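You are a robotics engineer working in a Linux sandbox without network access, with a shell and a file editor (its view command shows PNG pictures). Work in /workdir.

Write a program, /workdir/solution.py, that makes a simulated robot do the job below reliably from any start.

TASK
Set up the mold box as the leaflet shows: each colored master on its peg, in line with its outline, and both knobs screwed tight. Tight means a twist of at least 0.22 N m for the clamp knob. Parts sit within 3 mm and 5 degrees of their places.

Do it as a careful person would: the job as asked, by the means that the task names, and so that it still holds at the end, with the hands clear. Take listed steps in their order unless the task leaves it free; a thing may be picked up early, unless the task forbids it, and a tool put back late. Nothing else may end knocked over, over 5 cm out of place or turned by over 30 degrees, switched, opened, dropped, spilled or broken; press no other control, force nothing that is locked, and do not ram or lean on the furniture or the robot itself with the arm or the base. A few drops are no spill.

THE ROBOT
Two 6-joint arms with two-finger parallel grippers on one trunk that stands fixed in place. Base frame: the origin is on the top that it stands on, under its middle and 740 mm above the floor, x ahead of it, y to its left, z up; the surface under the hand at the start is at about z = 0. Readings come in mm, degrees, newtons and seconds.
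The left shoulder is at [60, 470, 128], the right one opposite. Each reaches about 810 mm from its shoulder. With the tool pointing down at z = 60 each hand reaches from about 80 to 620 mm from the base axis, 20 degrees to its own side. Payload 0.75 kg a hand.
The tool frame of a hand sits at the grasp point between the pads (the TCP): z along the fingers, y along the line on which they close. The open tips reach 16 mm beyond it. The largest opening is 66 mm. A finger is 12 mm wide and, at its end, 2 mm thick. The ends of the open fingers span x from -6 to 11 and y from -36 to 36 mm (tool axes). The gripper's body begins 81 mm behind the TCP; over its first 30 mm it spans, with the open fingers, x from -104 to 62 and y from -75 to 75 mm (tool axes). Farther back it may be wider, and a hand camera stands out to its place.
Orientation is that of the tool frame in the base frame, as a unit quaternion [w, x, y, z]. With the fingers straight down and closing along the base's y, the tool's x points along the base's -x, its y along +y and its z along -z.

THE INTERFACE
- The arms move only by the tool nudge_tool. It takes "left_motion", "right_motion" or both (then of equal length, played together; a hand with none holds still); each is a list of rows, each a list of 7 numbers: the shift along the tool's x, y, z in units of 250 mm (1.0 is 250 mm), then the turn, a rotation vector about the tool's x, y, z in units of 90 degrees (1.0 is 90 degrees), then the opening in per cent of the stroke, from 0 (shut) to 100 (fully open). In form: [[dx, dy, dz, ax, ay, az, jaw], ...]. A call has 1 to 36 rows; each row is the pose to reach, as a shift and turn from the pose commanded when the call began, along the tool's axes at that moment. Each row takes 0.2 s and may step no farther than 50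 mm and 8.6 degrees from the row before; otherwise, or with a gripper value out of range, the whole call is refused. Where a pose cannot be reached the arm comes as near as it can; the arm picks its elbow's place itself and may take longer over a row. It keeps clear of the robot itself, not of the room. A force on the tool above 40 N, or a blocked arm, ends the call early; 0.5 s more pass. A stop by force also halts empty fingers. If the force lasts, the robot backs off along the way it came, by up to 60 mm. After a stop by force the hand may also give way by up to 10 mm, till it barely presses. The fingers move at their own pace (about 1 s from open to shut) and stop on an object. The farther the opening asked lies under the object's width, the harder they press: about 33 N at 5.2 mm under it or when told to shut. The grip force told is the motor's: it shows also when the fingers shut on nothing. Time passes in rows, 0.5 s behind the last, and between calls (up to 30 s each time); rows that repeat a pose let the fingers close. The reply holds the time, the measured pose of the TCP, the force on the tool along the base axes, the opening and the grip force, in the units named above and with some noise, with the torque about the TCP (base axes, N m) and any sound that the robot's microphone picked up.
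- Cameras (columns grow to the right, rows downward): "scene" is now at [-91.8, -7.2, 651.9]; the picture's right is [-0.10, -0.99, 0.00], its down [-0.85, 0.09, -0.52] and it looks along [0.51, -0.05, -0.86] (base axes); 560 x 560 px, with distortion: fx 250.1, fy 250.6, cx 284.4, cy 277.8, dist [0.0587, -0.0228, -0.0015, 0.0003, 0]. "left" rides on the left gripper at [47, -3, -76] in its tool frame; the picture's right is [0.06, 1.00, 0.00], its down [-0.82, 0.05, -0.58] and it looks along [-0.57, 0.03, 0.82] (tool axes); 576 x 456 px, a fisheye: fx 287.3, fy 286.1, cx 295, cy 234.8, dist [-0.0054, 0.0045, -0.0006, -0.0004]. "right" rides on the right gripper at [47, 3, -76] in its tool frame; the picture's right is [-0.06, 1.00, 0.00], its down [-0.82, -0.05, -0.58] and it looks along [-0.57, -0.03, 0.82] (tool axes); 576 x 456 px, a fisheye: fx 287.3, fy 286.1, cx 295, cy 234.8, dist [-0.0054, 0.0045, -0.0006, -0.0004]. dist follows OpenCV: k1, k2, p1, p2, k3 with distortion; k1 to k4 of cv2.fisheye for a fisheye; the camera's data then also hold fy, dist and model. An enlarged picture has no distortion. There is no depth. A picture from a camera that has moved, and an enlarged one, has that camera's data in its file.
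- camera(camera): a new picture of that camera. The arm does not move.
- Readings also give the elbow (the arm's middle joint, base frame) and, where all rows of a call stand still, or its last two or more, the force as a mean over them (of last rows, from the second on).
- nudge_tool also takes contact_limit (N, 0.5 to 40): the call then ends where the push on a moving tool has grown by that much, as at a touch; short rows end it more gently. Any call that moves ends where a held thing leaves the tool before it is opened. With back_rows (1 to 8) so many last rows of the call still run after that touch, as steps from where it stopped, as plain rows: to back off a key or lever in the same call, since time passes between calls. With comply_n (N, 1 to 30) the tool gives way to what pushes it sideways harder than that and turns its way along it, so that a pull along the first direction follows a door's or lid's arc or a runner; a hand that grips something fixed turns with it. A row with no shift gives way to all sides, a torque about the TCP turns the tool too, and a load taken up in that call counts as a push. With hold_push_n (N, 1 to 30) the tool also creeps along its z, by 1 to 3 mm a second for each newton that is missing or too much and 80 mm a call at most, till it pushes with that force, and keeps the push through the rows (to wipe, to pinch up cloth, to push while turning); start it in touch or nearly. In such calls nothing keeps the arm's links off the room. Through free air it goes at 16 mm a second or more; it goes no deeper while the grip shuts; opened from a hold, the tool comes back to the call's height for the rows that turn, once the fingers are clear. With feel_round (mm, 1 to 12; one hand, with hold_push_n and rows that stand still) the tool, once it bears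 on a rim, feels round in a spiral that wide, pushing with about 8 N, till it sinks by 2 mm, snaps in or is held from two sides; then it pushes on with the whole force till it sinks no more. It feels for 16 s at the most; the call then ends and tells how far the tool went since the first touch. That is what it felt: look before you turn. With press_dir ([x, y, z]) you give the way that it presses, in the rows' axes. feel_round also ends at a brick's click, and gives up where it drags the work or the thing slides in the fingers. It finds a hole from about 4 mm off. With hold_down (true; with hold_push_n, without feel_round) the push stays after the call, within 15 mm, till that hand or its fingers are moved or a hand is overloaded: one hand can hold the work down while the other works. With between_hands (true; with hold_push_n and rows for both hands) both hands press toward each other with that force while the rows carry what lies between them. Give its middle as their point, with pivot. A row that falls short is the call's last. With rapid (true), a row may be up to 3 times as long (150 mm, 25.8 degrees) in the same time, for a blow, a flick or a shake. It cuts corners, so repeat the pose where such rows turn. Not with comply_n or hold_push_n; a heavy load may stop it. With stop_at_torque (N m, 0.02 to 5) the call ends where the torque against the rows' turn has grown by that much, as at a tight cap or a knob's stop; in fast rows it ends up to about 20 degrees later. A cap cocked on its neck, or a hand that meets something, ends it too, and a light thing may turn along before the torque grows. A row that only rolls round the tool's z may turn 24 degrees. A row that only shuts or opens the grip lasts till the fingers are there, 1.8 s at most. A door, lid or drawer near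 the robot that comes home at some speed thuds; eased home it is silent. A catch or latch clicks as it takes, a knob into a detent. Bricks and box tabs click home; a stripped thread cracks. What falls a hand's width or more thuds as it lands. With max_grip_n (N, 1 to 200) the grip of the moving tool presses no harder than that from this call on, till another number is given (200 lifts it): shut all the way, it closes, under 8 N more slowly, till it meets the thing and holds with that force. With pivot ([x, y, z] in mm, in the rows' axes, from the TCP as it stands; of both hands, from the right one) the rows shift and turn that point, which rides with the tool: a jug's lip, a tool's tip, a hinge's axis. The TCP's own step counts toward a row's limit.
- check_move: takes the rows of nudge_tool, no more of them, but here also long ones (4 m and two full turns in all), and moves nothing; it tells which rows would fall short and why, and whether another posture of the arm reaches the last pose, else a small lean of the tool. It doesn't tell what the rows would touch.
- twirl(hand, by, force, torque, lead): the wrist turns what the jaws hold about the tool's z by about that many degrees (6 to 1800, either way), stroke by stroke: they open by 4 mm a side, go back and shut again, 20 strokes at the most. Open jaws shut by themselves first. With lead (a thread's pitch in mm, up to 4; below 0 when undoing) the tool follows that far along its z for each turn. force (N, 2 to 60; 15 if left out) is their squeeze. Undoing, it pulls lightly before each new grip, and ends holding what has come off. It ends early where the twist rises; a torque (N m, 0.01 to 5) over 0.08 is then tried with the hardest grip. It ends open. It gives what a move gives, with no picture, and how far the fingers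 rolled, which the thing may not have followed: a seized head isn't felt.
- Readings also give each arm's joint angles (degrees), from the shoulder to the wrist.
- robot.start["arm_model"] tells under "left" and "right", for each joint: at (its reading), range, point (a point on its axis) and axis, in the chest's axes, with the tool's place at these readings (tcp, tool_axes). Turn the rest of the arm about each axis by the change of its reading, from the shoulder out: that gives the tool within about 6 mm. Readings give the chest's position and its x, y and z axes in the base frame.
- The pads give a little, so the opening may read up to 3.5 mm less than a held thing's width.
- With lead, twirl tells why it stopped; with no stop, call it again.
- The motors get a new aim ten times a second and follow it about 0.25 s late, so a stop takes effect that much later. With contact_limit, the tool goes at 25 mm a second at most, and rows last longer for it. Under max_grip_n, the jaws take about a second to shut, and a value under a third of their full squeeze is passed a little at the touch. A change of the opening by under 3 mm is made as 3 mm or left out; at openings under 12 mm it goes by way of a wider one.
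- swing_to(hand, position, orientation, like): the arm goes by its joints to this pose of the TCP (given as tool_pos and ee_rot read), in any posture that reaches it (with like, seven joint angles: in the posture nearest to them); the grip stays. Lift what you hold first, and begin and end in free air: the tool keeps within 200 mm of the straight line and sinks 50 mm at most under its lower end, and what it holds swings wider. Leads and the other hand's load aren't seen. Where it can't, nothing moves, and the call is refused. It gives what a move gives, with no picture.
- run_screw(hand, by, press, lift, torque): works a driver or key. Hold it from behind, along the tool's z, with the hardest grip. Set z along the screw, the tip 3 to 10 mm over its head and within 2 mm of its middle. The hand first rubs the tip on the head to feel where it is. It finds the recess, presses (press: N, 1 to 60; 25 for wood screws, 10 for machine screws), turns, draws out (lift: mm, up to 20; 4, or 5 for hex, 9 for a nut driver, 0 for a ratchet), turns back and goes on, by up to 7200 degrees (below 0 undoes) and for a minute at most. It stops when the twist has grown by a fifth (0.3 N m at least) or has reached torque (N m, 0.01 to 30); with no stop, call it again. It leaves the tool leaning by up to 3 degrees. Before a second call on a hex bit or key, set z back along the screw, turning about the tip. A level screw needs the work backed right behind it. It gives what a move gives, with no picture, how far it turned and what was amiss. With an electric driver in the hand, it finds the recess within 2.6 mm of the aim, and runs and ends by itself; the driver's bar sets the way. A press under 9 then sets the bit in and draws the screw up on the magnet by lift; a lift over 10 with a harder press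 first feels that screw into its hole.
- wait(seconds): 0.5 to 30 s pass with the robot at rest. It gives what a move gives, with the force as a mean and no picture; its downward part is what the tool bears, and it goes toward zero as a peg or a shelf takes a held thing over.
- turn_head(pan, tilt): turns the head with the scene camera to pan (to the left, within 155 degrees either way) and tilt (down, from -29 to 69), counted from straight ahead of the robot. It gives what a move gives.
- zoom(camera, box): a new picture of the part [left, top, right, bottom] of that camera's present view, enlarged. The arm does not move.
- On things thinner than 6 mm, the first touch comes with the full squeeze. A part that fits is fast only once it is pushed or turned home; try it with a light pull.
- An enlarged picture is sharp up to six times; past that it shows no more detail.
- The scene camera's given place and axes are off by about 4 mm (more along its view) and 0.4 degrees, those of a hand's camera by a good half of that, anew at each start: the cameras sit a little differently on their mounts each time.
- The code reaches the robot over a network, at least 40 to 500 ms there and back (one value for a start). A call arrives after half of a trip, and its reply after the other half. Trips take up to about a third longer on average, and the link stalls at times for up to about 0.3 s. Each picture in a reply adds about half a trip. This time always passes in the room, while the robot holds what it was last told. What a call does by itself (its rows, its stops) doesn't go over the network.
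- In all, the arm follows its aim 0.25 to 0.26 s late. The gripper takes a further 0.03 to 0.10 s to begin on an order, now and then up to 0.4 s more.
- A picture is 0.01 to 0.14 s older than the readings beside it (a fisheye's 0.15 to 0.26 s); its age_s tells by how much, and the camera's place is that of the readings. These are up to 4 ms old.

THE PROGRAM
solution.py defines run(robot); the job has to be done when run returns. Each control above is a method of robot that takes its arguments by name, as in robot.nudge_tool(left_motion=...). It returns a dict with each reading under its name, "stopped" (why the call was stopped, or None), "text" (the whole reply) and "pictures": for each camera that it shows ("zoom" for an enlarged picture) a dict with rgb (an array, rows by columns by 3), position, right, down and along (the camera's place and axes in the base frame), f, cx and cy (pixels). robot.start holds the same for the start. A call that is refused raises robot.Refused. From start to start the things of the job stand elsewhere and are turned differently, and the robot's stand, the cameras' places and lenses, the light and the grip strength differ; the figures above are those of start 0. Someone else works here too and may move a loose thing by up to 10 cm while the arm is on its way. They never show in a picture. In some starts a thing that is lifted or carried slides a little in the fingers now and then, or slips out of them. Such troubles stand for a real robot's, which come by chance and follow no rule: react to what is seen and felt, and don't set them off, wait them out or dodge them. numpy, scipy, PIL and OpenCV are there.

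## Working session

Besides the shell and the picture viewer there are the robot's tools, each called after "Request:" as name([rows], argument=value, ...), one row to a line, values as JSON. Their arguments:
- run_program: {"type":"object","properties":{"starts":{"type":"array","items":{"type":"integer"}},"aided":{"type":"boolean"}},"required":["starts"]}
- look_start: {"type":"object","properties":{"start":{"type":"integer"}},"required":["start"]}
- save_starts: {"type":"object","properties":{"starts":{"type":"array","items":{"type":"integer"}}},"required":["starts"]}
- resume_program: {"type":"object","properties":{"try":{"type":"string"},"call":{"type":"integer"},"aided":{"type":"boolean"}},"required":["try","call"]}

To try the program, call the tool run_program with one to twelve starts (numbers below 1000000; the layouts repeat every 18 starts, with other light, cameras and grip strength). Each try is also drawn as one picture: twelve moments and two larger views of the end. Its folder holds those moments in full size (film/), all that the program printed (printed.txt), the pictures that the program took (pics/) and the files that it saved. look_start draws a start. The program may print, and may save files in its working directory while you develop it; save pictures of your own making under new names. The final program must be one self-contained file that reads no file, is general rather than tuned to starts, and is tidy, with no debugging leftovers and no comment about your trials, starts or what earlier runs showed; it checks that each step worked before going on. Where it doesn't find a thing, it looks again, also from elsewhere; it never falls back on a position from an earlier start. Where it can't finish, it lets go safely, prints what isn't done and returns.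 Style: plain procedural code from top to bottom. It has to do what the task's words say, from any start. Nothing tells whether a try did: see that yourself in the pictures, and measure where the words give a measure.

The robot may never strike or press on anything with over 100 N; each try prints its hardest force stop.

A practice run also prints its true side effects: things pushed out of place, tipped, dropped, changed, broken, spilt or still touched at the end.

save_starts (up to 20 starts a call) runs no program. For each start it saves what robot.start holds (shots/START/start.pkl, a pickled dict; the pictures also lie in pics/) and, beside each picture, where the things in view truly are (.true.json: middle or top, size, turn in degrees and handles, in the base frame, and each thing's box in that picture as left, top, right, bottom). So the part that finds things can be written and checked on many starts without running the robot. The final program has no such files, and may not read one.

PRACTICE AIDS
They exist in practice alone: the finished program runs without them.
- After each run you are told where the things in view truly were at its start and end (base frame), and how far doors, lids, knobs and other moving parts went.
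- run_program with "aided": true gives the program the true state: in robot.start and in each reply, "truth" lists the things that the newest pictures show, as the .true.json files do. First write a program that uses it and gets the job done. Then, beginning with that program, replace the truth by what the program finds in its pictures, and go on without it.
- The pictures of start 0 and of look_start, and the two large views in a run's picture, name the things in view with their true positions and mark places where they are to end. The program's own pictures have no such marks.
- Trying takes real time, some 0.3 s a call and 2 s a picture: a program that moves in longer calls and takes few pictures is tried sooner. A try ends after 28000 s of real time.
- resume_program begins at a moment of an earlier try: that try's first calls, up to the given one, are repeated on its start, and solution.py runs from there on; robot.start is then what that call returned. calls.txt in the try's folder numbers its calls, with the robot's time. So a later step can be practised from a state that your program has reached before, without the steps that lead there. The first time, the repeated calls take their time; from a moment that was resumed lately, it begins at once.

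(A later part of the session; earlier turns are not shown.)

```bash
cd /workdir; cat src/d_arms.py src/e_look.py
```

```text
# ---------------------------------------------------------------- the arms

JOINTS = [0, 1, 3, 4, 5, 6]
SIDES = {"left": 1, "right": -1}
DOWN = pose(np.diag([-1.0, 1.0, -1.0]))
FRICTION = np.radians([0.32, 0.8, -0.65, 0.3, 0.3, 0.4])
REACH = 596.0

job = {}
arms = {}
things = {}


def new_arm(start, hand):
    """The arm's chain, and what is learnt about it: error holds joint offsets, a base shift and the camera's seat."""
    model, chest = start["arm_model"][hand], np.array(start["chest position"])
    tool = pose(Rotation.from_matrix(np.array(model["tool_axes"]).T).as_matrix(), model["tcp"] + chest)
    q = np.radians(model["at"])[JOINTS]
    doubt = np.r_[np.radians([1.2, 1.2, 1.2, 3, 3, 3]), 6, 6, 4, 1.6, 1.6, 1.6, np.radians([0.3, 0.3, 0.3])]
    return {"hand": hand, "axes": unit(np.array(model["axis"])[JOINTS]), "points": model["point"] + chest,
            "zero": q, "limits": np.radians(model["range"])[JOINTS], "tool": tool,
            "mount": inv(tool) @ camera_pose(start["pictures"][hand]),
            "error": np.zeros(15), "doubt": np.diag(doubt ** 2), "fix": np.eye(4), "bias": np.zeros(6),
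            "q": q, "target": q, "aim": tool, "lost": True, "jaw": 66.0, "width": 66.0, "load": None}


def forward(arm, q):
    """The tool's pose as the joints tell it, with each joint's axis and a point on it."""
    T, axes, points = np.eye(4), [], []
    for axis, point, angle in zip(arm["axes"], arm["points"][JOINTS], q - arm["zero"]):
        axes.append(T[:3, :3] @ axis)
        points.append(moved(T, point))
        R = turn(axis * angle)
        T = T @ pose(R, point - R @ point)
    return T @ arm["tool"], np.array(axes), np.array(points)


def solve(arm, T, q):
    """The joint angles near q that give the pose T, or None."""
    for _ in range(30):
        at, axes, points = forward(arm, q)
        slopes = np.vstack([np.cross(axes, at[:3, 3] - points).T, axes.T])
        step = np.linalg.lstsq(slopes, gap(at, T), rcond=None)[0]
        q = q + step / max(1.0, np.abs(step).max() / 0.4)
        if np.abs(step).max() < 1e-3:
            return q
    return None


def real(arm, q, error=None):
    """Where the tool truly is at these joint readings."""
    error = arm["error"] if error is None else error
    return arm["fix"] @ flat(*error[6:9]) @ forward(arm, q + error[:6])[0]


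def eye(arm, q, error):
    return real(arm, q, error) @ arm["mount"] @ stepped(np.eye(4), error[9:])


def wrist_from_shoulder(arm, T):
    return moved(T, (0, 0, -200)) - arm["points"][1] - arm["error"][6:9]


def joints_for(arm, T):
    """The joint readings, elbow up, that truly put the tool at T, or None if it is out of reach."""
    wrist = wrist_from_shoulder(arm, T)
    if length(wrist) > REACH + 6 or length(wrist[:2]) < 110:
        return None
    heading, side = np.degrees(np.arctan2(wrist[1], wrist[0])), SIDES[arm["hand"]]
    seed = np.radians([-side * heading, 10, 90, 0, 80, side * wrap(yaw_of(T @ DOWN) - heading)])
    q = solve(arm, inv(arm["fix"] @ flat(*arm["error"][6:9])) @ T, seed)
    if q is None:
        return None
    q = wrap(q - arm["error"][:6], 2 * np.pi)
    inside = (q > arm["limits"][:, 0] + 0.05) & (q < arm["limits"][:, 1] - 0.05)
    return q if inside.all() and q[2] > 0.35 else None


def within_reach(arm, T):
    """The pose, drawn toward the shoulder if the arm would not get there."""
    wrist = wrist_from_shoulder(arm, T)
    excess = length(wrist[:2]) - np.sqrt(max(REACH ** 2 - wrist[2] ** 2, 0))
    return flat(*(-max(excess, 0) * unit(wrist[:2]))) @ T


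def sag(arm, q):
    """How far the joints come to rest from their command."""
    T, axes, points = forward(arm, q)
    masses = [(0.7 * points[2] + 0.3 * points[1], 0.8), (points[3], 0.6), ((points[5] + T[:3, 3]) / 2, 1.0)]
    shoulder, elbow = (sum(np.cross(centre - points[j], (0, 0, -0.00981 * mass)) @ axes[j]
                           for centre, mass in masses[j - 1:]) for j in (1, 2))
    return np.radians([0, 0.125 * shoulder, 0.17 * elbow, 0, 0, 0]) + arm["bias"]


def aim_for(arm, q):
    return forward(arm, q - sag(arm, q))[0]


def take_readings(reply):
    for hand, arm in arms.items():
        T = pose(Rotation.from_quat(np.roll(reply[hand + "_ee_rot"], -1)).as_matrix(), reply[hand + "_tool_pos"])
        q = np.radians(reply[hand + "_joint angles"])[JOINTS]
        exact = solve(arm, T, q)
        arm.update(q=q if exact is None else exact, width=reply[hand + "_width"],
                   push=reply[hand + "_force"][2], twist=reply[hand + "_wrist_torque"][2])
    return reply


def lose_aim(arm):
    """After a stop the robot's command is only known to be near the tool."""
    arm.update(target=arm["q"], aim=forward(arm, arm["q"])[0], lost=True)


def swing(arm, q):
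    """In free air: goes to these joint readings by an absolute command."""
    aim = aim_for(arm, q)
    angles = np.degrees(np.insert(q, 2, 0))
    take_readings(job["robot"].swing_to(hand=arm["hand"], position=aim[:3, 3].tolist(), like=angles.tolist(),
                                        orientation=np.roll(Rotation.from_matrix(aim[:3, :3]).as_quat(), 1).tolist()))
    arm.update(target=q, aim=aim, lost=False)


def row_for(arm, aim):
    step = inv(arm["aim"]) @ aim
    return [*(step[:3, 3] / 250).tolist(), *(turn_of(step) / (np.pi / 2)).tolist(), float(arm["jaw"] / 0.66)]


def play(arm, path, **options):
    """Runs through a list of joint readings; False if the robot stopped on the way."""
    aims, last = [], arm["aim"]
    for q in path:
        step = gap(last, aim_for(arm, q))
        count = int(max(length(step[:3]) / 46, length(step[3:]) / 0.14)) + 1
        aims += [stepped(last, step * (k + 1) / count) for k in range(count)]
        last = aims[-1]
    while aims:
        rows = [row_for(arm, aim) for aim in aims[:36]]
        count = next((k for k, row in enumerate(rows) if length(row[3:6]) > 1.6), len(rows))
        reply = take_readings(job["robot"].nudge_tool(**{arm["hand"] + "_motion": rows[:count]}, **options))
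        if reply["stopped"] or "out of reach" in reply["text"]:
            lose_aim(arm)
            return False
        arm["aim"], aims = aims[count - 1], aims[count:]
    arm["target"] = path[-1]
    return True


def line(arm, start, end, step):
    """Joint readings that take the tool along a straight line, with rows of about step mm."""
    a, b = forward(arm, start)[0][:3, 3], forward(arm, end)[0][:3, 3]
    spin = max(np.abs(end - start)[[0, 5]].sum(), np.abs(end - start)[3:5].max())
    path = []
    for part in np.linspace(0, 1, 2 + int(max(length(b - a) / step, spin / 0.135)))[1:]:
        q = start + (end - start) * part
        exact = solve(arm, pose(forward(arm, q)[0][:3, :3], a + (b - a) * part), q)
        path.append(q if exact is None else exact)
    return path


def shaken(path, strength):
    """The path with a tremor on it that keeps the joints from sticking."""
    strength = np.ones(len(path)) * strength
    return [q + FRICTION * strength[k] * (-1) ** (k // 2) for k, q in enumerate(path)]


def glide(arm, goal, step=25.0, tremor=0.0):
    q = joints_for(arm, goal)
    return q is not None and play(arm, shaken(line(arm, arm["target"], q, step), tremor) + [q, q])


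def settle(arm, goal, within=0.8, tries=3):
    """Brings the tool to rest at the goal, in spite of the joints' friction."""
    for _ in range(tries):
        q = joints_for(arm, goal)
        if q is None or not play(arm, line(arm, arm["target"], q, 15) + shaken([q] * 16, np.linspace(1.7, 0.6, 16)) + [q, q]):
            return False
        miss = gap(real(arm, arm["q"]), goal)
        arm["bias"] = arm["bias"] + 0.5 * (arm["q"] - q)
        if length(miss[:2]) < within and abs(miss[2]) < 3 * within:
            break
    return True


def set_jaws(arm, opening):
    arm["jaw"] = float(np.clip(opening, 0, 66))
    rows = [row_for(arm, arm["aim"])] * 3
    if take_readings(job["robot"].nudge_tool(**{arm["hand"] + "_motion": rows}))["stopped"]:
        lose_aim(arm)


# ---------------------------------------------------------------- finding things

def add_thing(name, kind, at):
    things[name] = {"kind": kind, "at": at, "seated": False, "doubtful": False, "slot": None}


def bodies_but(*names):
    return [(BODIES[thing["kind"]], thing["at"]) for name, thing in things.items()
            if name not in names and thing["at"] is not None]


def scene_view(point=None, radius=0.0):
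    """The head camera's picture: all of it, or enlarged about a point."""
    if point is None:
        picture = job["overview"] = job["robot"].camera(camera="scene")["pictures"]["scene"]
    else:
        whole = dict(job["overview"], at=job["scene fix"] @ camera_pose(job["overview"]))
        size = min(whole["rgb"].shape[:2]) / 2
        half = np.clip(radius * whole["f"] / moved(inv(whole["at"]), point)[2], size / 6, size - 1)
        x, y = np.clip(project(whole, point), half, 2 * size - half - 1)
        box = [int(round(v)) for v in (x - half, y - half, x + half, y + half)]
        picture = job["robot"].zoom(camera="scene", box=box)["pictures"]["zoom"]
    fingers = [(gripper_body(arm["width"], 4, housing=False), real(arm, arm["q"])) for arm in arms.values()]
    return make_view(picture, job["scene fix"] @ camera_pose(picture), fingers)


def hand_view(arm):
    picture = job["robot"].camera(camera=arm["hand"])["pictures"][arm["hand"]]
    exact = solve(arm, camera_pose(picture) @ inv(arm["mount"]), arm["q"])
    arm["q"] = arm["q"] if exact is None else exact
    view = make_view(picture, None)
    place_view(arm, view)
    return view


def place_view(arm, view):
    view["at"] = eye(arm, arm["q"], arm["error"])
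    view["cover"] = [(gripper_body(arm["width"], 2), real(arm, arm["q"]))]


def blobs(view, colour, size, height, count):
    """The places on the table where a patch of about this colour and size stands out, the clearest first."""
    cell = 3.0
    grid = np.stack(np.meshgrid(np.arange(-60, 690, cell), np.arange(-600, 600, cell), [height], indexing="ij"), -1)[:, :, 0]
    pixels = project(view, grid)
    rows, columns = view["image"].shape[:2]
    shown = (pixels > 0).all(-1) & (pixels < (columns - 1, rows - 1)).all(-1)
    hiding = view["cover"] + [(BODIES[things[name]["kind"]], things[name]["at"]) for name in ("leaflet", "mast")]
    shown &= (cast(view["at"][:3, 3], grid.reshape(-1, 3), hiding)[0] > 1).reshape(shown.shape)
    seen = colours_at(view["image"], pixels) * job["white balance"].get(view.get("model"), 1.0)
    want = tone(np.array(COLOURS[colour]))
    off = tone(seen) - want
    unlike = np.sum(off[..., 1:] ** 2, -1) / (0.13 + 0.2 * length(want[1:])) ** 2
    unlike += (np.maximum(np.abs(off[..., 0] + 0.1) - 0.45, 0) / 0.25) ** 2
    like = (np.exp(-unlike / 2) * shown).astype(np.float32)
    score = cv2.GaussianBlur(like, (0, 0), size / cell) - 1.3 * cv2.GaussianBlur(like, (0, 0), 2.6 * size / cell)
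    found = []
    while len(found) < count and score.max() > 0.15 / (1 + size / 10) ** 1.5:
        place = grid[np.unravel_index(score.argmax(), score.shape)]
        score[np.linalg.norm(grid - place, axis=-1) < 3 * size] = 0
        for _ in range(4):
            near = np.linalg.norm(grid - place, axis=-1) < 2.4 * size
            place = np.average(grid[near], axis=0, weights=like[near] ** 2 + 1e-9)
        found.append(place * (1, 1, 0))
    return found


def identify(view, body, guesses, others, search, turns, known):
    """Fits the body from the most promising of several guesses."""
    ranked = []
    for guess in guesses:
        points = edge_points(view, body, guess, others)
        if len(points["edge"]) >= 12:
            ranked.append(best_shift(view, points, guess, search, turns))
    fits = [fit([view], body, T, known, others, reach=6) for _, T in sorted(ranked, key=lambda r: -r[0])[:4]]
    return max(fits, key=lambda found: found["share"], default={"share": 0.0, "number": 0})


def all_round(place, period, heights=(0,), step=24.0):
    return [flat(place[0], place[1], z, yaw) for z in heights
            for yaw in np.linspace(0, period, int(np.ceil(period / step)), endpoint=False)]


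def find_plate():
    """Finds the base plate, and sets the head camera right by it: the plate lies level on the table."""
    view = scene_view()
    guesses = [flat(x, y, 0, yaw) for x in (200, 330) for y in (-70, 70) for yaw in (-90, 90)]
    found = identify(view, BODIES["plate"], guesses, [], 70, (-10, -5, 0, 5, 10), belief((40, 40, 0.3), (0.1, 0.1, 10)))
    if found["share"] < 0.4:
        return False
    table = colours_at(view["image"], project(view, moved(found["at"], at_height(ring(175, 200), 0)))[None])[0]
    job["white balance"] = {view.get("model"): COLOURS["table"] / np.median(table, axis=0)}
    view = scene_view(found["at"][:3, 3], 150)
    found = identify(view, BODIES["plate"], [found["at"] @ flat(yaw=yaw) for yaw in (0, 180)], [], 10, (-2, 0, 2),
                     belief(12, 1))
    if found["share"] < 0.5:
        return False
    found = fit([view], BODIES["plate"], found["at"], belief(12, 0.5))
    camera, middle = view["at"][:3, 3], found["at"][:3, 3]
    middle = middle + (camera - middle) * (middle[2] - PLATE_LEVEL) / (middle[2] - camera[2])
    add_thing("plate", "plate", flat(*middle, yaw_of(found["at"])))
    job["scene fix"] = things["plate"]["at"] @ inv(found["at"])
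    return True


def find_leaflet(view):
    guesses = [flat(500, y, 0, -90) for y in (-130, 0, 130)]
    found = identify(view, BODIES["leaflet"], guesses, [], 90, np.arange(-20, 21, 4), belief((30, 30, 0.3), (0.1, 0.1, 10)))
    add_thing("leaflet", "leaflet", found["at"] if found["share"] > 0.3 else None)
    return found["share"] > 0.3


def find_rack(view):
    """Finds the rack by the walls that still stand in it."""
    walls = {name: thing["slot"] for name, thing in things.items() if thing["slot"] is not None}
    body = joined([(BODIES["rack"], np.eye(4))] + [(BODIES[things[name]["kind"]], T) for name, T in walls.items()])
    others = bodies_but("rack", *walls)
    for place in blobs(view, "short wall", 50, 30, 2):
        found = identify(scene_view(place, 190), body, all_round(place, 360, step=15), others, 60, (-5, 0, 5),
                         belief((20, 20, 2), (0.3, 0.3, 10)))
        if found["share"] > 0.4:
            things["rack"]["at"] = found["at"]
            for name, T in walls.items():
                things[name]["at"] = found["at"] @ T
            return True
    return False


def find_part(name, view, enlarge=True):
    """Finds a master, a knob or the frame anywhere in the view."""
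    kind, others = things[name]["kind"], bodies_but(name)
    size, heights = (55, (14, 0)) if kind == "frame" else (10, (0,))
    taken = [thing["at"][:2, 3] for other, thing in things.items()
             if other != name and thing["kind"] == kind and thing["at"] is not None]
    for place in blobs(view, kind, size, 14, 6 if kind == "knob" else 3):
        if any(length(place[:2] - spot) < 25 for spot in taken):
            continue
        close = scene_view(place, 3 * size) if enlarge else view
        found = identify(close, BODIES[kind], all_round(place, 360 / SYMMETRY[kind], heights), others, 5 + size * 0.6,
                         (-8, 0, 8), belief((10, 10, 2), (0.3, 0.3, 15)))
        if found["share"] > 0.4 and found["number"] > 15:
            things[name]["at"] = found["at"]
            return True
    return False


def sight_plate(arm, view, search=0):
    """Sets the arm's model right by the plate in the hand camera's view."""
    plate, error, q = things["plate"]["at"], arm["error"], arm["q"]
    arm["fix"] = np.eye(4)
    place_view(arm, view)
    steps = np.sqrt(np.diag(arm["doubt"])) * 0.1
    slopes = np.stack([gap(plate, view["at"] @ inv(eye(arm, q, error + step)) @ plate) for step in np.diag(steps)], 1) / steps
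    expected = slopes @ arm["doubt"] @ slopes.T + np.linalg.inv(belief(1.0, 0.25))
    known = np.linalg.inv(expected)
    riding = [name for name, thing in things.items() if thing["seated"]]
    body = joined([(BODIES[things[name]["kind"]], inv(plate) @ things[name]["at"]) for name in ["plate"] + riding])
    body["edges"], body["inks"] = BODIES["plate"]["edges"], BODIES["plate"]["inks"]
    others = bodies_but("plate", arm["load"], *riding)
    if arm["load"]:
        others.append((BODIES[things[arm["load"]]["kind"]], real(arm, q) @ arm["held"]))
    found = fit([view], body, plate, known, others, reach=14 if search else 9, search=search, turns=(-6, -3, 0, 3, 6))
    if search:
        found = fit([view], body, found["at"], known, others)
    if found["share"] < 0.4 or found["number"] < 50:
        return False
    gain = arm["doubt"] @ slopes.T @ known
    arm["error"] = error + gain @ gap(plate, found["at"])
    arm["doubt"] = 1.03 * (arm["doubt"] - gain @ (expected - np.linalg.inv(found["known"])) @ gain.T)
    arm["fix"] = plate @ inv(found["at"]) @ view["at"] @ inv(eye(arm, q, arm["error"]))
    place_view(arm, view)
    return True
```

```bash
cd /workdir; cat src/f_plan.py src/g_job.py
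```

```text
# ---------------------------------------------------------------- planning grips and ways

# x and y of the place between the pads, height of the fingertips, direction of closing, width there
GRIPS = {
    "hexagon": [(0, 0, 3.5, 90, 32)],
    "drop": [(0, -1.5, 3.5, 0, 29), (0, -1.5, 3.5, 180, 29), (0, 2.9, 3.5, 90, 37), (0, 2.9, 3.5, 270, 37)],
    "star": [(0, 3.3, 3.5, 90, 35), (0, 3.3, 3.5, 270, 35)],
    "heart": [(0, 4, 3.5, 0, 37), (0, 4, 3.5, 180, 37), (0, -1.9, 3.5, 90, 34), (0, -1.9, 3.5, 270, 34)],
    "knob": [(-0.4, 0, 5, 13, 33.5), (-0.4, 0, 5, 193, 33.5)],
    "long wall": [(-24, 0, 26, 90, 8)],
    "short wall": [(-22, 0, 19, 90, 8)],
    "frame": [(-10, 57.4, 0.5, 90, 14), (10, 57.4, 0.5, 270, 14)],
}
FLAT_SIDED = ("hexagon", "long wall", "short wall", "frame")
# how far above its seat a part first can touch something
ENTRY = {"hexagon": 9, "drop": 9, "star": 9, "heart": 9, "knob": 7, "long wall": 11, "short wall": 45, "frame": 22}
SKINS = {kind: skin(BODIES[kind]) for kind in GRIPS}
GRIPPERS = {opening: (gripper_body(opening), skin(gripper_body(opening))) for opening in range(0, 69, 2)}


def obstacles_but(*names):
    """The other things, each with the margin to keep from it, and all their corners."""
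    found = [(BODIES[thing["kind"]], thing["at"], 0 if thing["kind"] in (*GRIPS, "plate", "rack", "rest") else 8)
             for name, thing in things.items() if name not in names and thing["at"] is not None]
    return [(body, T, margin, moved(T, corners(body))) for body, T, margin in found]


def room(tool, opening, obstacles, load=None):
    """How near the gripper, with the points of its load, comes to the obstacles; 40 mm at most."""
    gripper, points = GRIPPERS[2 * int(np.ceil(opening / 2))]
    points = moved(tool, points if load is None else np.vstack([points, load]))
    low, high, nearest, tips = points.min(0) - 48, points.max(0) + 48, 40.0, []
    for body, T, margin, ends in obstacles:
        if (ends.max(0) > low).all() and (ends.min(0) < high).all():
            nearest = min(nearest, distance(body, T, points) - margin)
            tips.append(ends)
    return min(nearest, distance(gripper, tool, np.vstack(tips))) if tips else nearest


def grip_pose(grip, lean):
    """The tool's pose in the thing's frame; it leans about the line of closing."""
    x, y, tips, angle, _ = grip
    return flat(x, y, tips + 5 + 0.07 * abs(lean), angle - 90) @ DOWN @ pose(turn([0, np.radians(lean), 0])) @ flat(-3, 0, -11)


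def awkwardness(arm, tool, lift, opening, obstacles):
    q, above = joints_for(arm, tool), joints_for(arm, raised(tool, lift))
    if q is None or above is None or max(abs(q[5]), abs(above[5])) > np.radians(160):
        return np.inf
    space = min(room(raised(tool, height), opening, obstacles) for height in (5, lift))
    stretch = length(wrist_from_shoulder(arm, raised(tool, lift)))
    if space < 1.5 or stretch > REACH:
        return np.inf
    return (5 / space) ** 2 + (max(stretch - 530, 0) / 45) ** 2 + (q[5] / 2.6) ** 4


def easiest_turn(arm, kind, at, hold, lift, opening, obstacles):
    """Of the thing's equivalent poses, the one that the arm gets at most easily, with its cost."""
    poses = [at @ flat(yaw=360 * k / SYMMETRY[kind]) for k in range(SYMMETRY[kind])]
    costs = [awkwardness(arm, T @ hold, lift, opening, obstacles) for T in poses]
    return min(costs), poses[int(np.argmin(costs))]


def ways_to_take(name, at):
    """All ways to take the thing when it is at this pose, the easiest first."""
    kind, obstacles, ways = things[name]["kind"], obstacles_but(name), []
    for arm in arms.values():
        for grip in GRIPS[kind]:
            for lean in (0, -14, 14, -26, 26):
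                hold = grip_pose(grip, lean)
                for spare in (18, 9):
                    cost, turned = easiest_turn(arm, kind, at, hold, 30, grip[4] + spare, obstacles)
                    if cost < 3 or (cost < np.inf and spare == 9):
                        ways.append({"arm": arm, "hold": hold, "width": grip[4], "spare": spare, "from": turned,
                                     "lean": lean, "cost": cost + (lean / 14) ** 2 * 0.7 + (18 - spare) / 6})
                        break
    return sorted(ways, key=lambda way: way["cost"])


def direct_way(name, ways, goal):
    """The easiest of the ways that also brings the thing to the goal, or None."""
    kind, obstacles, best = things[name]["kind"], obstacles_but(name), {"cost": np.inf}
    for way in ways:
        if way["cost"] < best["cost"]:
            cost, turned = easiest_turn(way["arm"], kind, goal, way["hold"], ENTRY[kind] + 10, way["width"] + 7, obstacles)
            if way["cost"] + 1.5 * cost < best["cost"]:
                best = dict(way, cost=way["cost"] + 1.5 * cost, to=turned)
    return best if best["cost"] < np.inf else None


def nearest_arm(T):
    return min(arms.values(), key=lambda arm: length(T[:3, 3] - arm["points"][1]))


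def seating_way(name, ways, seat):
    """Like direct_way; a knob has to be held upright, by the hand that turns it."""
    if things[name]["kind"] == "knob":
        ways = [way for way in ways if way["arm"] is nearest_arm(seat) and way["lean"] == 0]
    return direct_way(name, ways, seat)


def free_spots(name):
    """Poses on the bare table that both hands reach, each with how cramped it is, the roomiest first."""
    kind, obstacles, spots = things[name]["kind"], obstacles_but(name), []
    for x in range(80, 441, 20):
        for y in range(-240, 241, 30):
            far = max(length((x, y) - arm["points"][1, :2]) for arm in arms.values())
            for spot in all_round((x, y), 360 / SYMMETRY[kind], step=45) if far < 640 else []:
                points = moved(spot, SKINS[kind][::6])
                space = min(distance(body, T, points) - margin for body, T, margin, _ in obstacles)
                if space > 9:
                    spots.append(((25 / min(space, 45)) ** 2 + (max(far - 520, 0) / 45) ** 2, spot))
    return sorted(spots, key=lambda entry: entry[0])


def relay_way(name, ways, seat):
    """A way to a free place on the table from where the thing can be brought to its seat, or None."""
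    best = None
    for crowding, spot in free_spots(name)[:40]:
        if best and best["cost"] < crowding + 2.5:
            break
        first = direct_way(name, ways, spot)
        second = first and seating_way(name, ways_to_take(name, spot), seat)
        if second and (best is None or first["cost"] + second["cost"] + crowding < best["cost"]):
            best = dict(first, cost=first["cost"] + second["cost"] + crowding)
    return best


def travel(arm, goal):
    """Takes the tool over the other things to the goal, as low as is safe."""
    end, start = joints_for(arm, goal), real(arm, arm["target"])
    if end is None:
        return False
    obstacles = obstacles_but(arm["load"])
    load = moved(arm["held"], SKINS[things[arm["load"]]["kind"]]) if arm["load"] else None
    step, best = 24.0 if arm["load"] else 36.0, (-np.inf, None)
    for rise, detour in [(rise, detour) for detour in (False, True) for rise in (0, 20, 40, 65, 100, 150)]:
        top = max(start[2, 3], goal[2, 3]) + rise
        stops = [joints_for(arm, within_reach(arm, raised(T, top - T[2, 3]))) for T in (start, goal)]
        if detour and stops[0] is not None and stops[1] is not None:
            middle = real(arm, (stops[0] + stops[1]) / 2)
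            middle[:2, 3] = 270, (start[1, 3] + goal[1, 3]) / 2
            stops.insert(1, joints_for(arm, within_reach(arm, middle)))
        if any(q is None for q in stops):
            continue
        across = [q for a, b in zip(stops, stops[1:]) for q in line(arm, a, b, step)]
        space = min(room(real(arm, q), max(arm["jaw"], arm["width"]), obstacles, load) for q in across)
        if space - rise / 50 > best[0]:
            best = (space - rise / 50, line(arm, arm["target"], stops[0], step) + across + line(arm, stops[-1], end, step))
        if space > 16:
            break
    return best[0] > 0 and play(arm, best[1] + [end, end])


# ---------------------------------------------------------------- handling

def rest_pose(arm):
    return flat(300, 400 * SIDES[arm["hand"]], 240) @ DOWN


def park(arm):
    """Takes the hand out of the way, and renews its command if a stop has blurred that."""
    if length(real(arm, arm["target"])[:3, 3] - rest_pose(arm)[:3, 3]) > 40:
        arm["fix"] = np.eye(4)
        if not travel(arm, rest_pose(arm)):
            glide(arm, within_reach(arm, raised(real(arm, arm["target"]), 130)))
            arm["lost"] = True
    if arm["lost"]:
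        swing(arm, joints_for(arm, rest_pose(arm)))


def make_room_for(arm):
    for other in arms.values():
        if other is not arm:
            park(other)


def calibrate(arm):
    """Looks at the plate from several sides to learn where the arm truly is."""
    side, middle, sighted = SIDES[arm["hand"]], things["plate"]["at"][:3, 3], 0
    make_room_for(arm)
    for x, y, z, yaw, roll, pitch in ((0, 50, 150, -30, 0, 0), (-30, 70, 140, -120, -12, 0), (10, 40, 130, -190, 0, 12),
                                      (-50, 20, 170, -80, 15, -10), (20, 60, 130, 10, 0, -14), (-20, 50, 130, 70, 10, 0)):
        tool = flat(*(middle + (x, y * side, z)), yaw * side) @ DOWN @ pose(turn(np.radians([roll * side, pitch, 0])))
        if travel(arm, within_reach(arm, tool)):
            sighted += sight_plate(arm, hand_view(arm), search=35 if sighted < 3 else 10)
    return sighted >= 3


def sight_thing(arm, name):
    """Takes the pose of a thing that lies about where expected from the hand camera."""
    thing, view = things[name], hand_view(arm)
    known = belief((8, 8, 2), (0.8, 0.8, 8))
    found = fit([view], BODIES[thing["kind"]], thing["at"], known, bodies_but(name), search=13, turns=(-12, -6, 0, 6, 12))
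    if found["share"] > 0.4 and found["number"] > 20:
        thing["at"] = found["at"]
        return True
    return False


def holding(arm):
    return arm["width"] > 3


def sight_load(arm, views):
    """Measures how the held thing sits in the fingers, where it may have slid."""
    tool, kind, others = real(arm, arm["q"]), things[arm["load"]]["kind"], bodies_but(arm["load"])
    twist = 0.6 if kind in FLAT_SIDED else 5
    found = fit(views, BODIES[kind], tool @ arm["held"], belief((1.5, 1.5, 0.8), (0.5, 1.0, twist), tool), others,
                search=6, turns=(-8, -4, 0, 4, 8))
    for down, pitch in [(down, pitch) for down in (0, 5) for pitch in (0, -5, 5, -11, 11)] if found["share"] < 0.7 else []:
        slide = flat(3, 0, 8 + down) @ pose(turn([0, np.radians(pitch), 0])) @ flat(-3, 0, -8)
        slid = fit(views, BODIES[kind], tool @ slide @ arm["held"], belief((4, 1.5, 4), (0.5, 4, twist), tool), others, search=8)
        if slid["share"] > found["share"] + 0.1 and slid["number"] > found["number"]:
            found = slid
    if found["share"] > 0.3 and found["number"] > 20:
        arm["held"] = inv(tool) @ found["at"]
        return True
    return False


def let_go(arm, spare=7.0, rise=40.0):
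    """Opens the fingers a little and draws them up out of the way."""
    if arm["load"]:
        things[arm["load"]]["at"] = real(arm, arm["q"]) @ arm["held"]
    set_jaws(arm, arm["width"] + 2 + spare)
    arm["load"] = None
    glide(arm, within_reach(arm, raised(real(arm, arm["target"]), rise)), 5, 1.1)


def pick(name, way):
    """Looks at the thing from close by, grips it and lifts it."""
    arm, thing, hold = way["arm"], things[name], way["hold"]
    make_room_for(arm)
    arm.update(fix=np.eye(4), jaw=way["width"] + way["spare"])
    thing["at"] = way["from"]
    height = 45 if thing["kind"] in OUTLINES else 75
    if not travel(arm, within_reach(arm, raised(thing["at"] @ hold, height))):
        return False
    if not sight_thing(arm, name):
        thing["doubtful"] = True
        return False
    tool = thing["at"] @ hold
    clear = corners(BODIES[thing["kind"]])[:, 2].max() - moved(hold, (3, 0, 16))[2] + 8
    if not (settle(arm, raised(tool, clear), 1.5) and glide(arm, tool, 3, 1.15)):
        return False
    set_jaws(arm, 0)
    if not -6 < arm["width"] - way["width"] < 3:
        let_go(arm, 16)
        return False
    off = gap(np.eye(4), inv(tool) @ real(arm, arm["q"])) * (1, 0, 1, 0, 1, thing["kind"] not in FLAT_SIDED)
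    arm.update(load=name, held=inv(hold @ stepped(np.eye(4), off)))
    thing.update(slot=None, seated=False)
    return glide(arm, raised(tool, 30), 4, 1.1)


def set_down(arm, spot):
    """Stands the held thing on the table."""
    if not (travel(arm, raised(spot, 25) @ inv(arm["held"])) and holding(arm)):
        return False
    sight_load(arm, [hand_view(arm)])
    settle(arm, raised(spot, 12) @ inv(arm["held"]), 2)
    glide(arm, raised(spot, -5) @ inv(arm["held"]), 2, 1.1)
    let_go(arm, 12)
    return True


def unload(arm):
    """Frees the hand: what it still holds goes onto a free place on the table."""
    name = arm["load"]
    if holding(arm):
        obstacles = obstacles_but(name)
        for _, spot in free_spots(name)[:60]:
            cost, turned = easiest_turn(arm, things[name]["kind"], spot, inv(arm["held"]), 30, arm["width"] + 14, obstacles)
            if cost < 10 and set_down(arm, turned):
                return
            if not holding(arm):
                break
    if not holding(arm):
        arm["load"] = None
        things[name].update(at=None, doubtful=True)
        glide(arm, within_reach(arm, raised(real(arm, arm["target"]), 40)), 8)


def line_up(arm, hover):
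    """Holds the load just over its place, going by the plate and the load in the same pictures."""
    kind = things[arm["load"]]["kind"]
    for _ in range(3):
        views = [hand_view(arm)]
        if not holding(arm):
            return False
        sight_plate(arm, views[0])
        if kind not in OUTLINES:
            views.append(scene_view(hover[:3, 3], 140))
        sight_load(arm, views)
        off = gap(real(arm, arm["q"]) @ arm["held"], hover)
        if length(off[:2]) < 0.6 and length(off[3:]) < 0.01:
            break
        if not settle(arm, hover @ inv(arm["held"]), 0.6, 4):
            return False
        if length(off[:2]) < 2.5 and length(off[3:]) < 0.02:
            break
    return True


def press_home(arm, seat):
    """Lowers the load onto its seat with a light push, feeling round where it sticks; True if it got there."""
    def height():
        return (real(arm, arm["q"]) @ arm["held"])[2, 3] - seat[2, 3]

    sweep = np.array((3.0, 1.3) if "wall" in things[arm["load"]]["kind"] else (1.9, 1.9))
    left, stuck = height(), 0
    while stuck < (1 if left < 2.8 else 4):
        goal = raised(seat, max(left - (5 if stuck else 13), -7))
        parts = np.linspace(0, 1, 33)[1:] if stuck else []
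        shifts = [flat(*sweep * (stuck + 0.5) / 1.5 * np.sin(np.pi * t) ** 0.5 * ring(1, 1, 1080 * t + 120 * stuck)[0], 0,
                       0.6 * stuck * np.sin(4 * np.pi * t)) for t in parts]
        path = [joints_for(arm, goal @ shift @ inv(arm["held"])) for shift in [np.eye(4)] + shifts]
        if any(q is None for q in path):
            return False
        if not play(arm, shaken(line(arm, arm["target"], path[0], 1.8) + path + [path[-1]] * 2, 1.2) + [path[-1]]):
            return False
        stuck = 0 if height() < left - 2.5 else stuck + 1
        left = height()
    return -5 < left < 2.8 and holding(arm)


def put(arm, seat):
    """Brings the held thing to its seat and lets it go there."""
    kind = things[arm["load"]]["kind"]
    if kind == "knob":
        seat = flat(*seat[:3, 3], yaw_of(round_stud(arm, seat, 130) @ arm["held"]))
    hover = raised(seat, ENTRY[kind] + 7)
    if not travel(arm, within_reach(arm, raised(hover, 8) @ inv(arm["held"]))):
        return False
    for _ in range(3):
        if not line_up(arm, hover):
            return False
        if press_home(arm, seat) and (kind != "knob" or start_thread(arm, seat)):
            let_go(arm, 16 if kind == "knob" else 7)
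            return True
        here = real(arm, arm["target"])
        glide(arm, raised(here, hover[2, 3] - (here @ arm["held"])[2, 3]), 4, 1.2)
        travel(arm, hover @ inv(arm["held"]))
    return False


def is_at(name, seat, at):
    """Whether the thing at this pose sits on its seat."""
    kind = things[name]["kind"]
    off, askew = at[:3, 3] - seat[:3, 3], wrap(yaw_of(at) - yaw_of(seat), 360 / SYMMETRY[kind])
    return length(off[:2]) < 2.4 and abs(off[2]) < 3.3 and tilt_of(at) < 4 and (abs(askew) < 3 or kind == "knob")


def check_seat(arm, name, seat):
    """Looks from close by whether the thing is on its seat; a knob has shown that by withstanding the pull."""
    thing = things[name]
    if thing["kind"] == "knob":
        thing.update(at=seat, seated=True)
        return
    views = [hand_view(arm)]
    sight_plate(arm, views[0])
    if thing["kind"] not in OUTLINES:
        views.append(scene_view(seat[:3, 3], 140))
    found = fit(views, BODIES[thing["kind"]], thing["at"], belief((2, 2, 2), (1.5, 1.5, 5)), bodies_but(name),
                search=5, turns=(-8, -4, 0, 4, 8))
    if found["share"] > 0.35 and is_at(name, seat, found["at"]):
        thing.update(at=seat, seated=True)
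    else:
        thing["doubtful"] = True


def find_near_seat(name, seat):
    """With the hands away: whether the head camera finds the thing on or about its seat."""
    kind = things[name]["kind"]
    view = scene_view(seat[:3, 3], 40 if kind in OUTLINES else 130)
    guesses = all_round(seat[:3, 3], 360 / SYMMETRY[kind], (seat[2, 3],), 16) if kind in OUTLINES else [seat]
    guesses += [seat, raised(seat, ENTRY[kind])]
    found = identify(view, BODIES[kind], guesses, bodies_but(name), 8, (-4, 0, 4), belief((4, 4, 1.5), (2, 2, 8)))
    if found["share"] < 0.5 or found["number"] < 20:
        return False
    seated = is_at(name, seat, found["at"])
    things[name].update(at=seat if seated else found["at"], seated=seated)
    return True


def search_by_hand(name):
    """Looks over the table with the hand cameras."""
    for arm in arms.values():
        side = SIDES[arm["hand"]]
        for x, y, yaw in ((330, 250, 0), (200, 220, -130), (250, 80, -70)):
            if travel(arm, within_reach(arm, flat(x, y * side, 170, yaw * side) @ DOWN)):
                if find_part(name, hand_view(arm), enlarge=False):
                    return True
        park(arm)
    return False


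def look_again(name, seat):
    """Looks for a thing that is not where it was."""
    for arm in arms.values():
        park(arm)
    thing = things[name]
    if thing["slot"] is not None:
        found = find_rack(scene_view())
    else:
        found = find_near_seat(name, seat) or find_part(name, scene_view()) or search_by_hand(name)
    thing["doubtful"] = not found
    return found


def review_table():
    """Finds the loose parts anew, since someone may have moved one."""
    for arm in arms.values():
        park(arm)
    view = scene_view()
    for name, thing in things.items():
        if thing["kind"] in OUTLINES and not thing["seated"] and thing["at"] is not None and thing["at"][2, 3] < 8:
            close = scene_view(thing["at"][:3, 3], 30)
            found = fit([close], BODIES[thing["kind"]], thing["at"], belief((10, 10, 2), (0.3, 0.3, 8)), bodies_but(name), search=14)
            if found["share"] < 0.4:
                find_part(name, view)


def bring(name, seat):
    """Gets one part onto its seat, by way of a free place on the table where one grip does not serve."""
    thing = things[name]
    for _ in range(7):
        if thing["seated"]:
            break
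        if thing["doubtful"] or thing["at"] is None:
            if not look_again(name, seat) or thing["seated"]:
                continue
        for arm in arms.values():
            if arm["lost"]:
                park(arm)
        ways = ways_to_take(name, thing["at"])
        way, relay = seating_way(name, ways, seat), None
        if way is None or way["cost"] > 8:
            review_table()
            relay = relay_way(name, ways_to_take(name, thing["at"]), seat)
        if relay and (way is None or relay["cost"] + 4 < way["cost"]):
            if pick(name, relay):
                set_down(relay["arm"], relay["to"])
        elif way is None:
            thing["doubtful"] = True
        elif pick(name, way) and put(way["arm"], way["to"]):
            check_seat(way["arm"], name, way["to"])
        for arm in arms.values():
            if arm["load"]:
                unload(arm)
            if arm["load"]:
                return False
    return thing["seated"]
```

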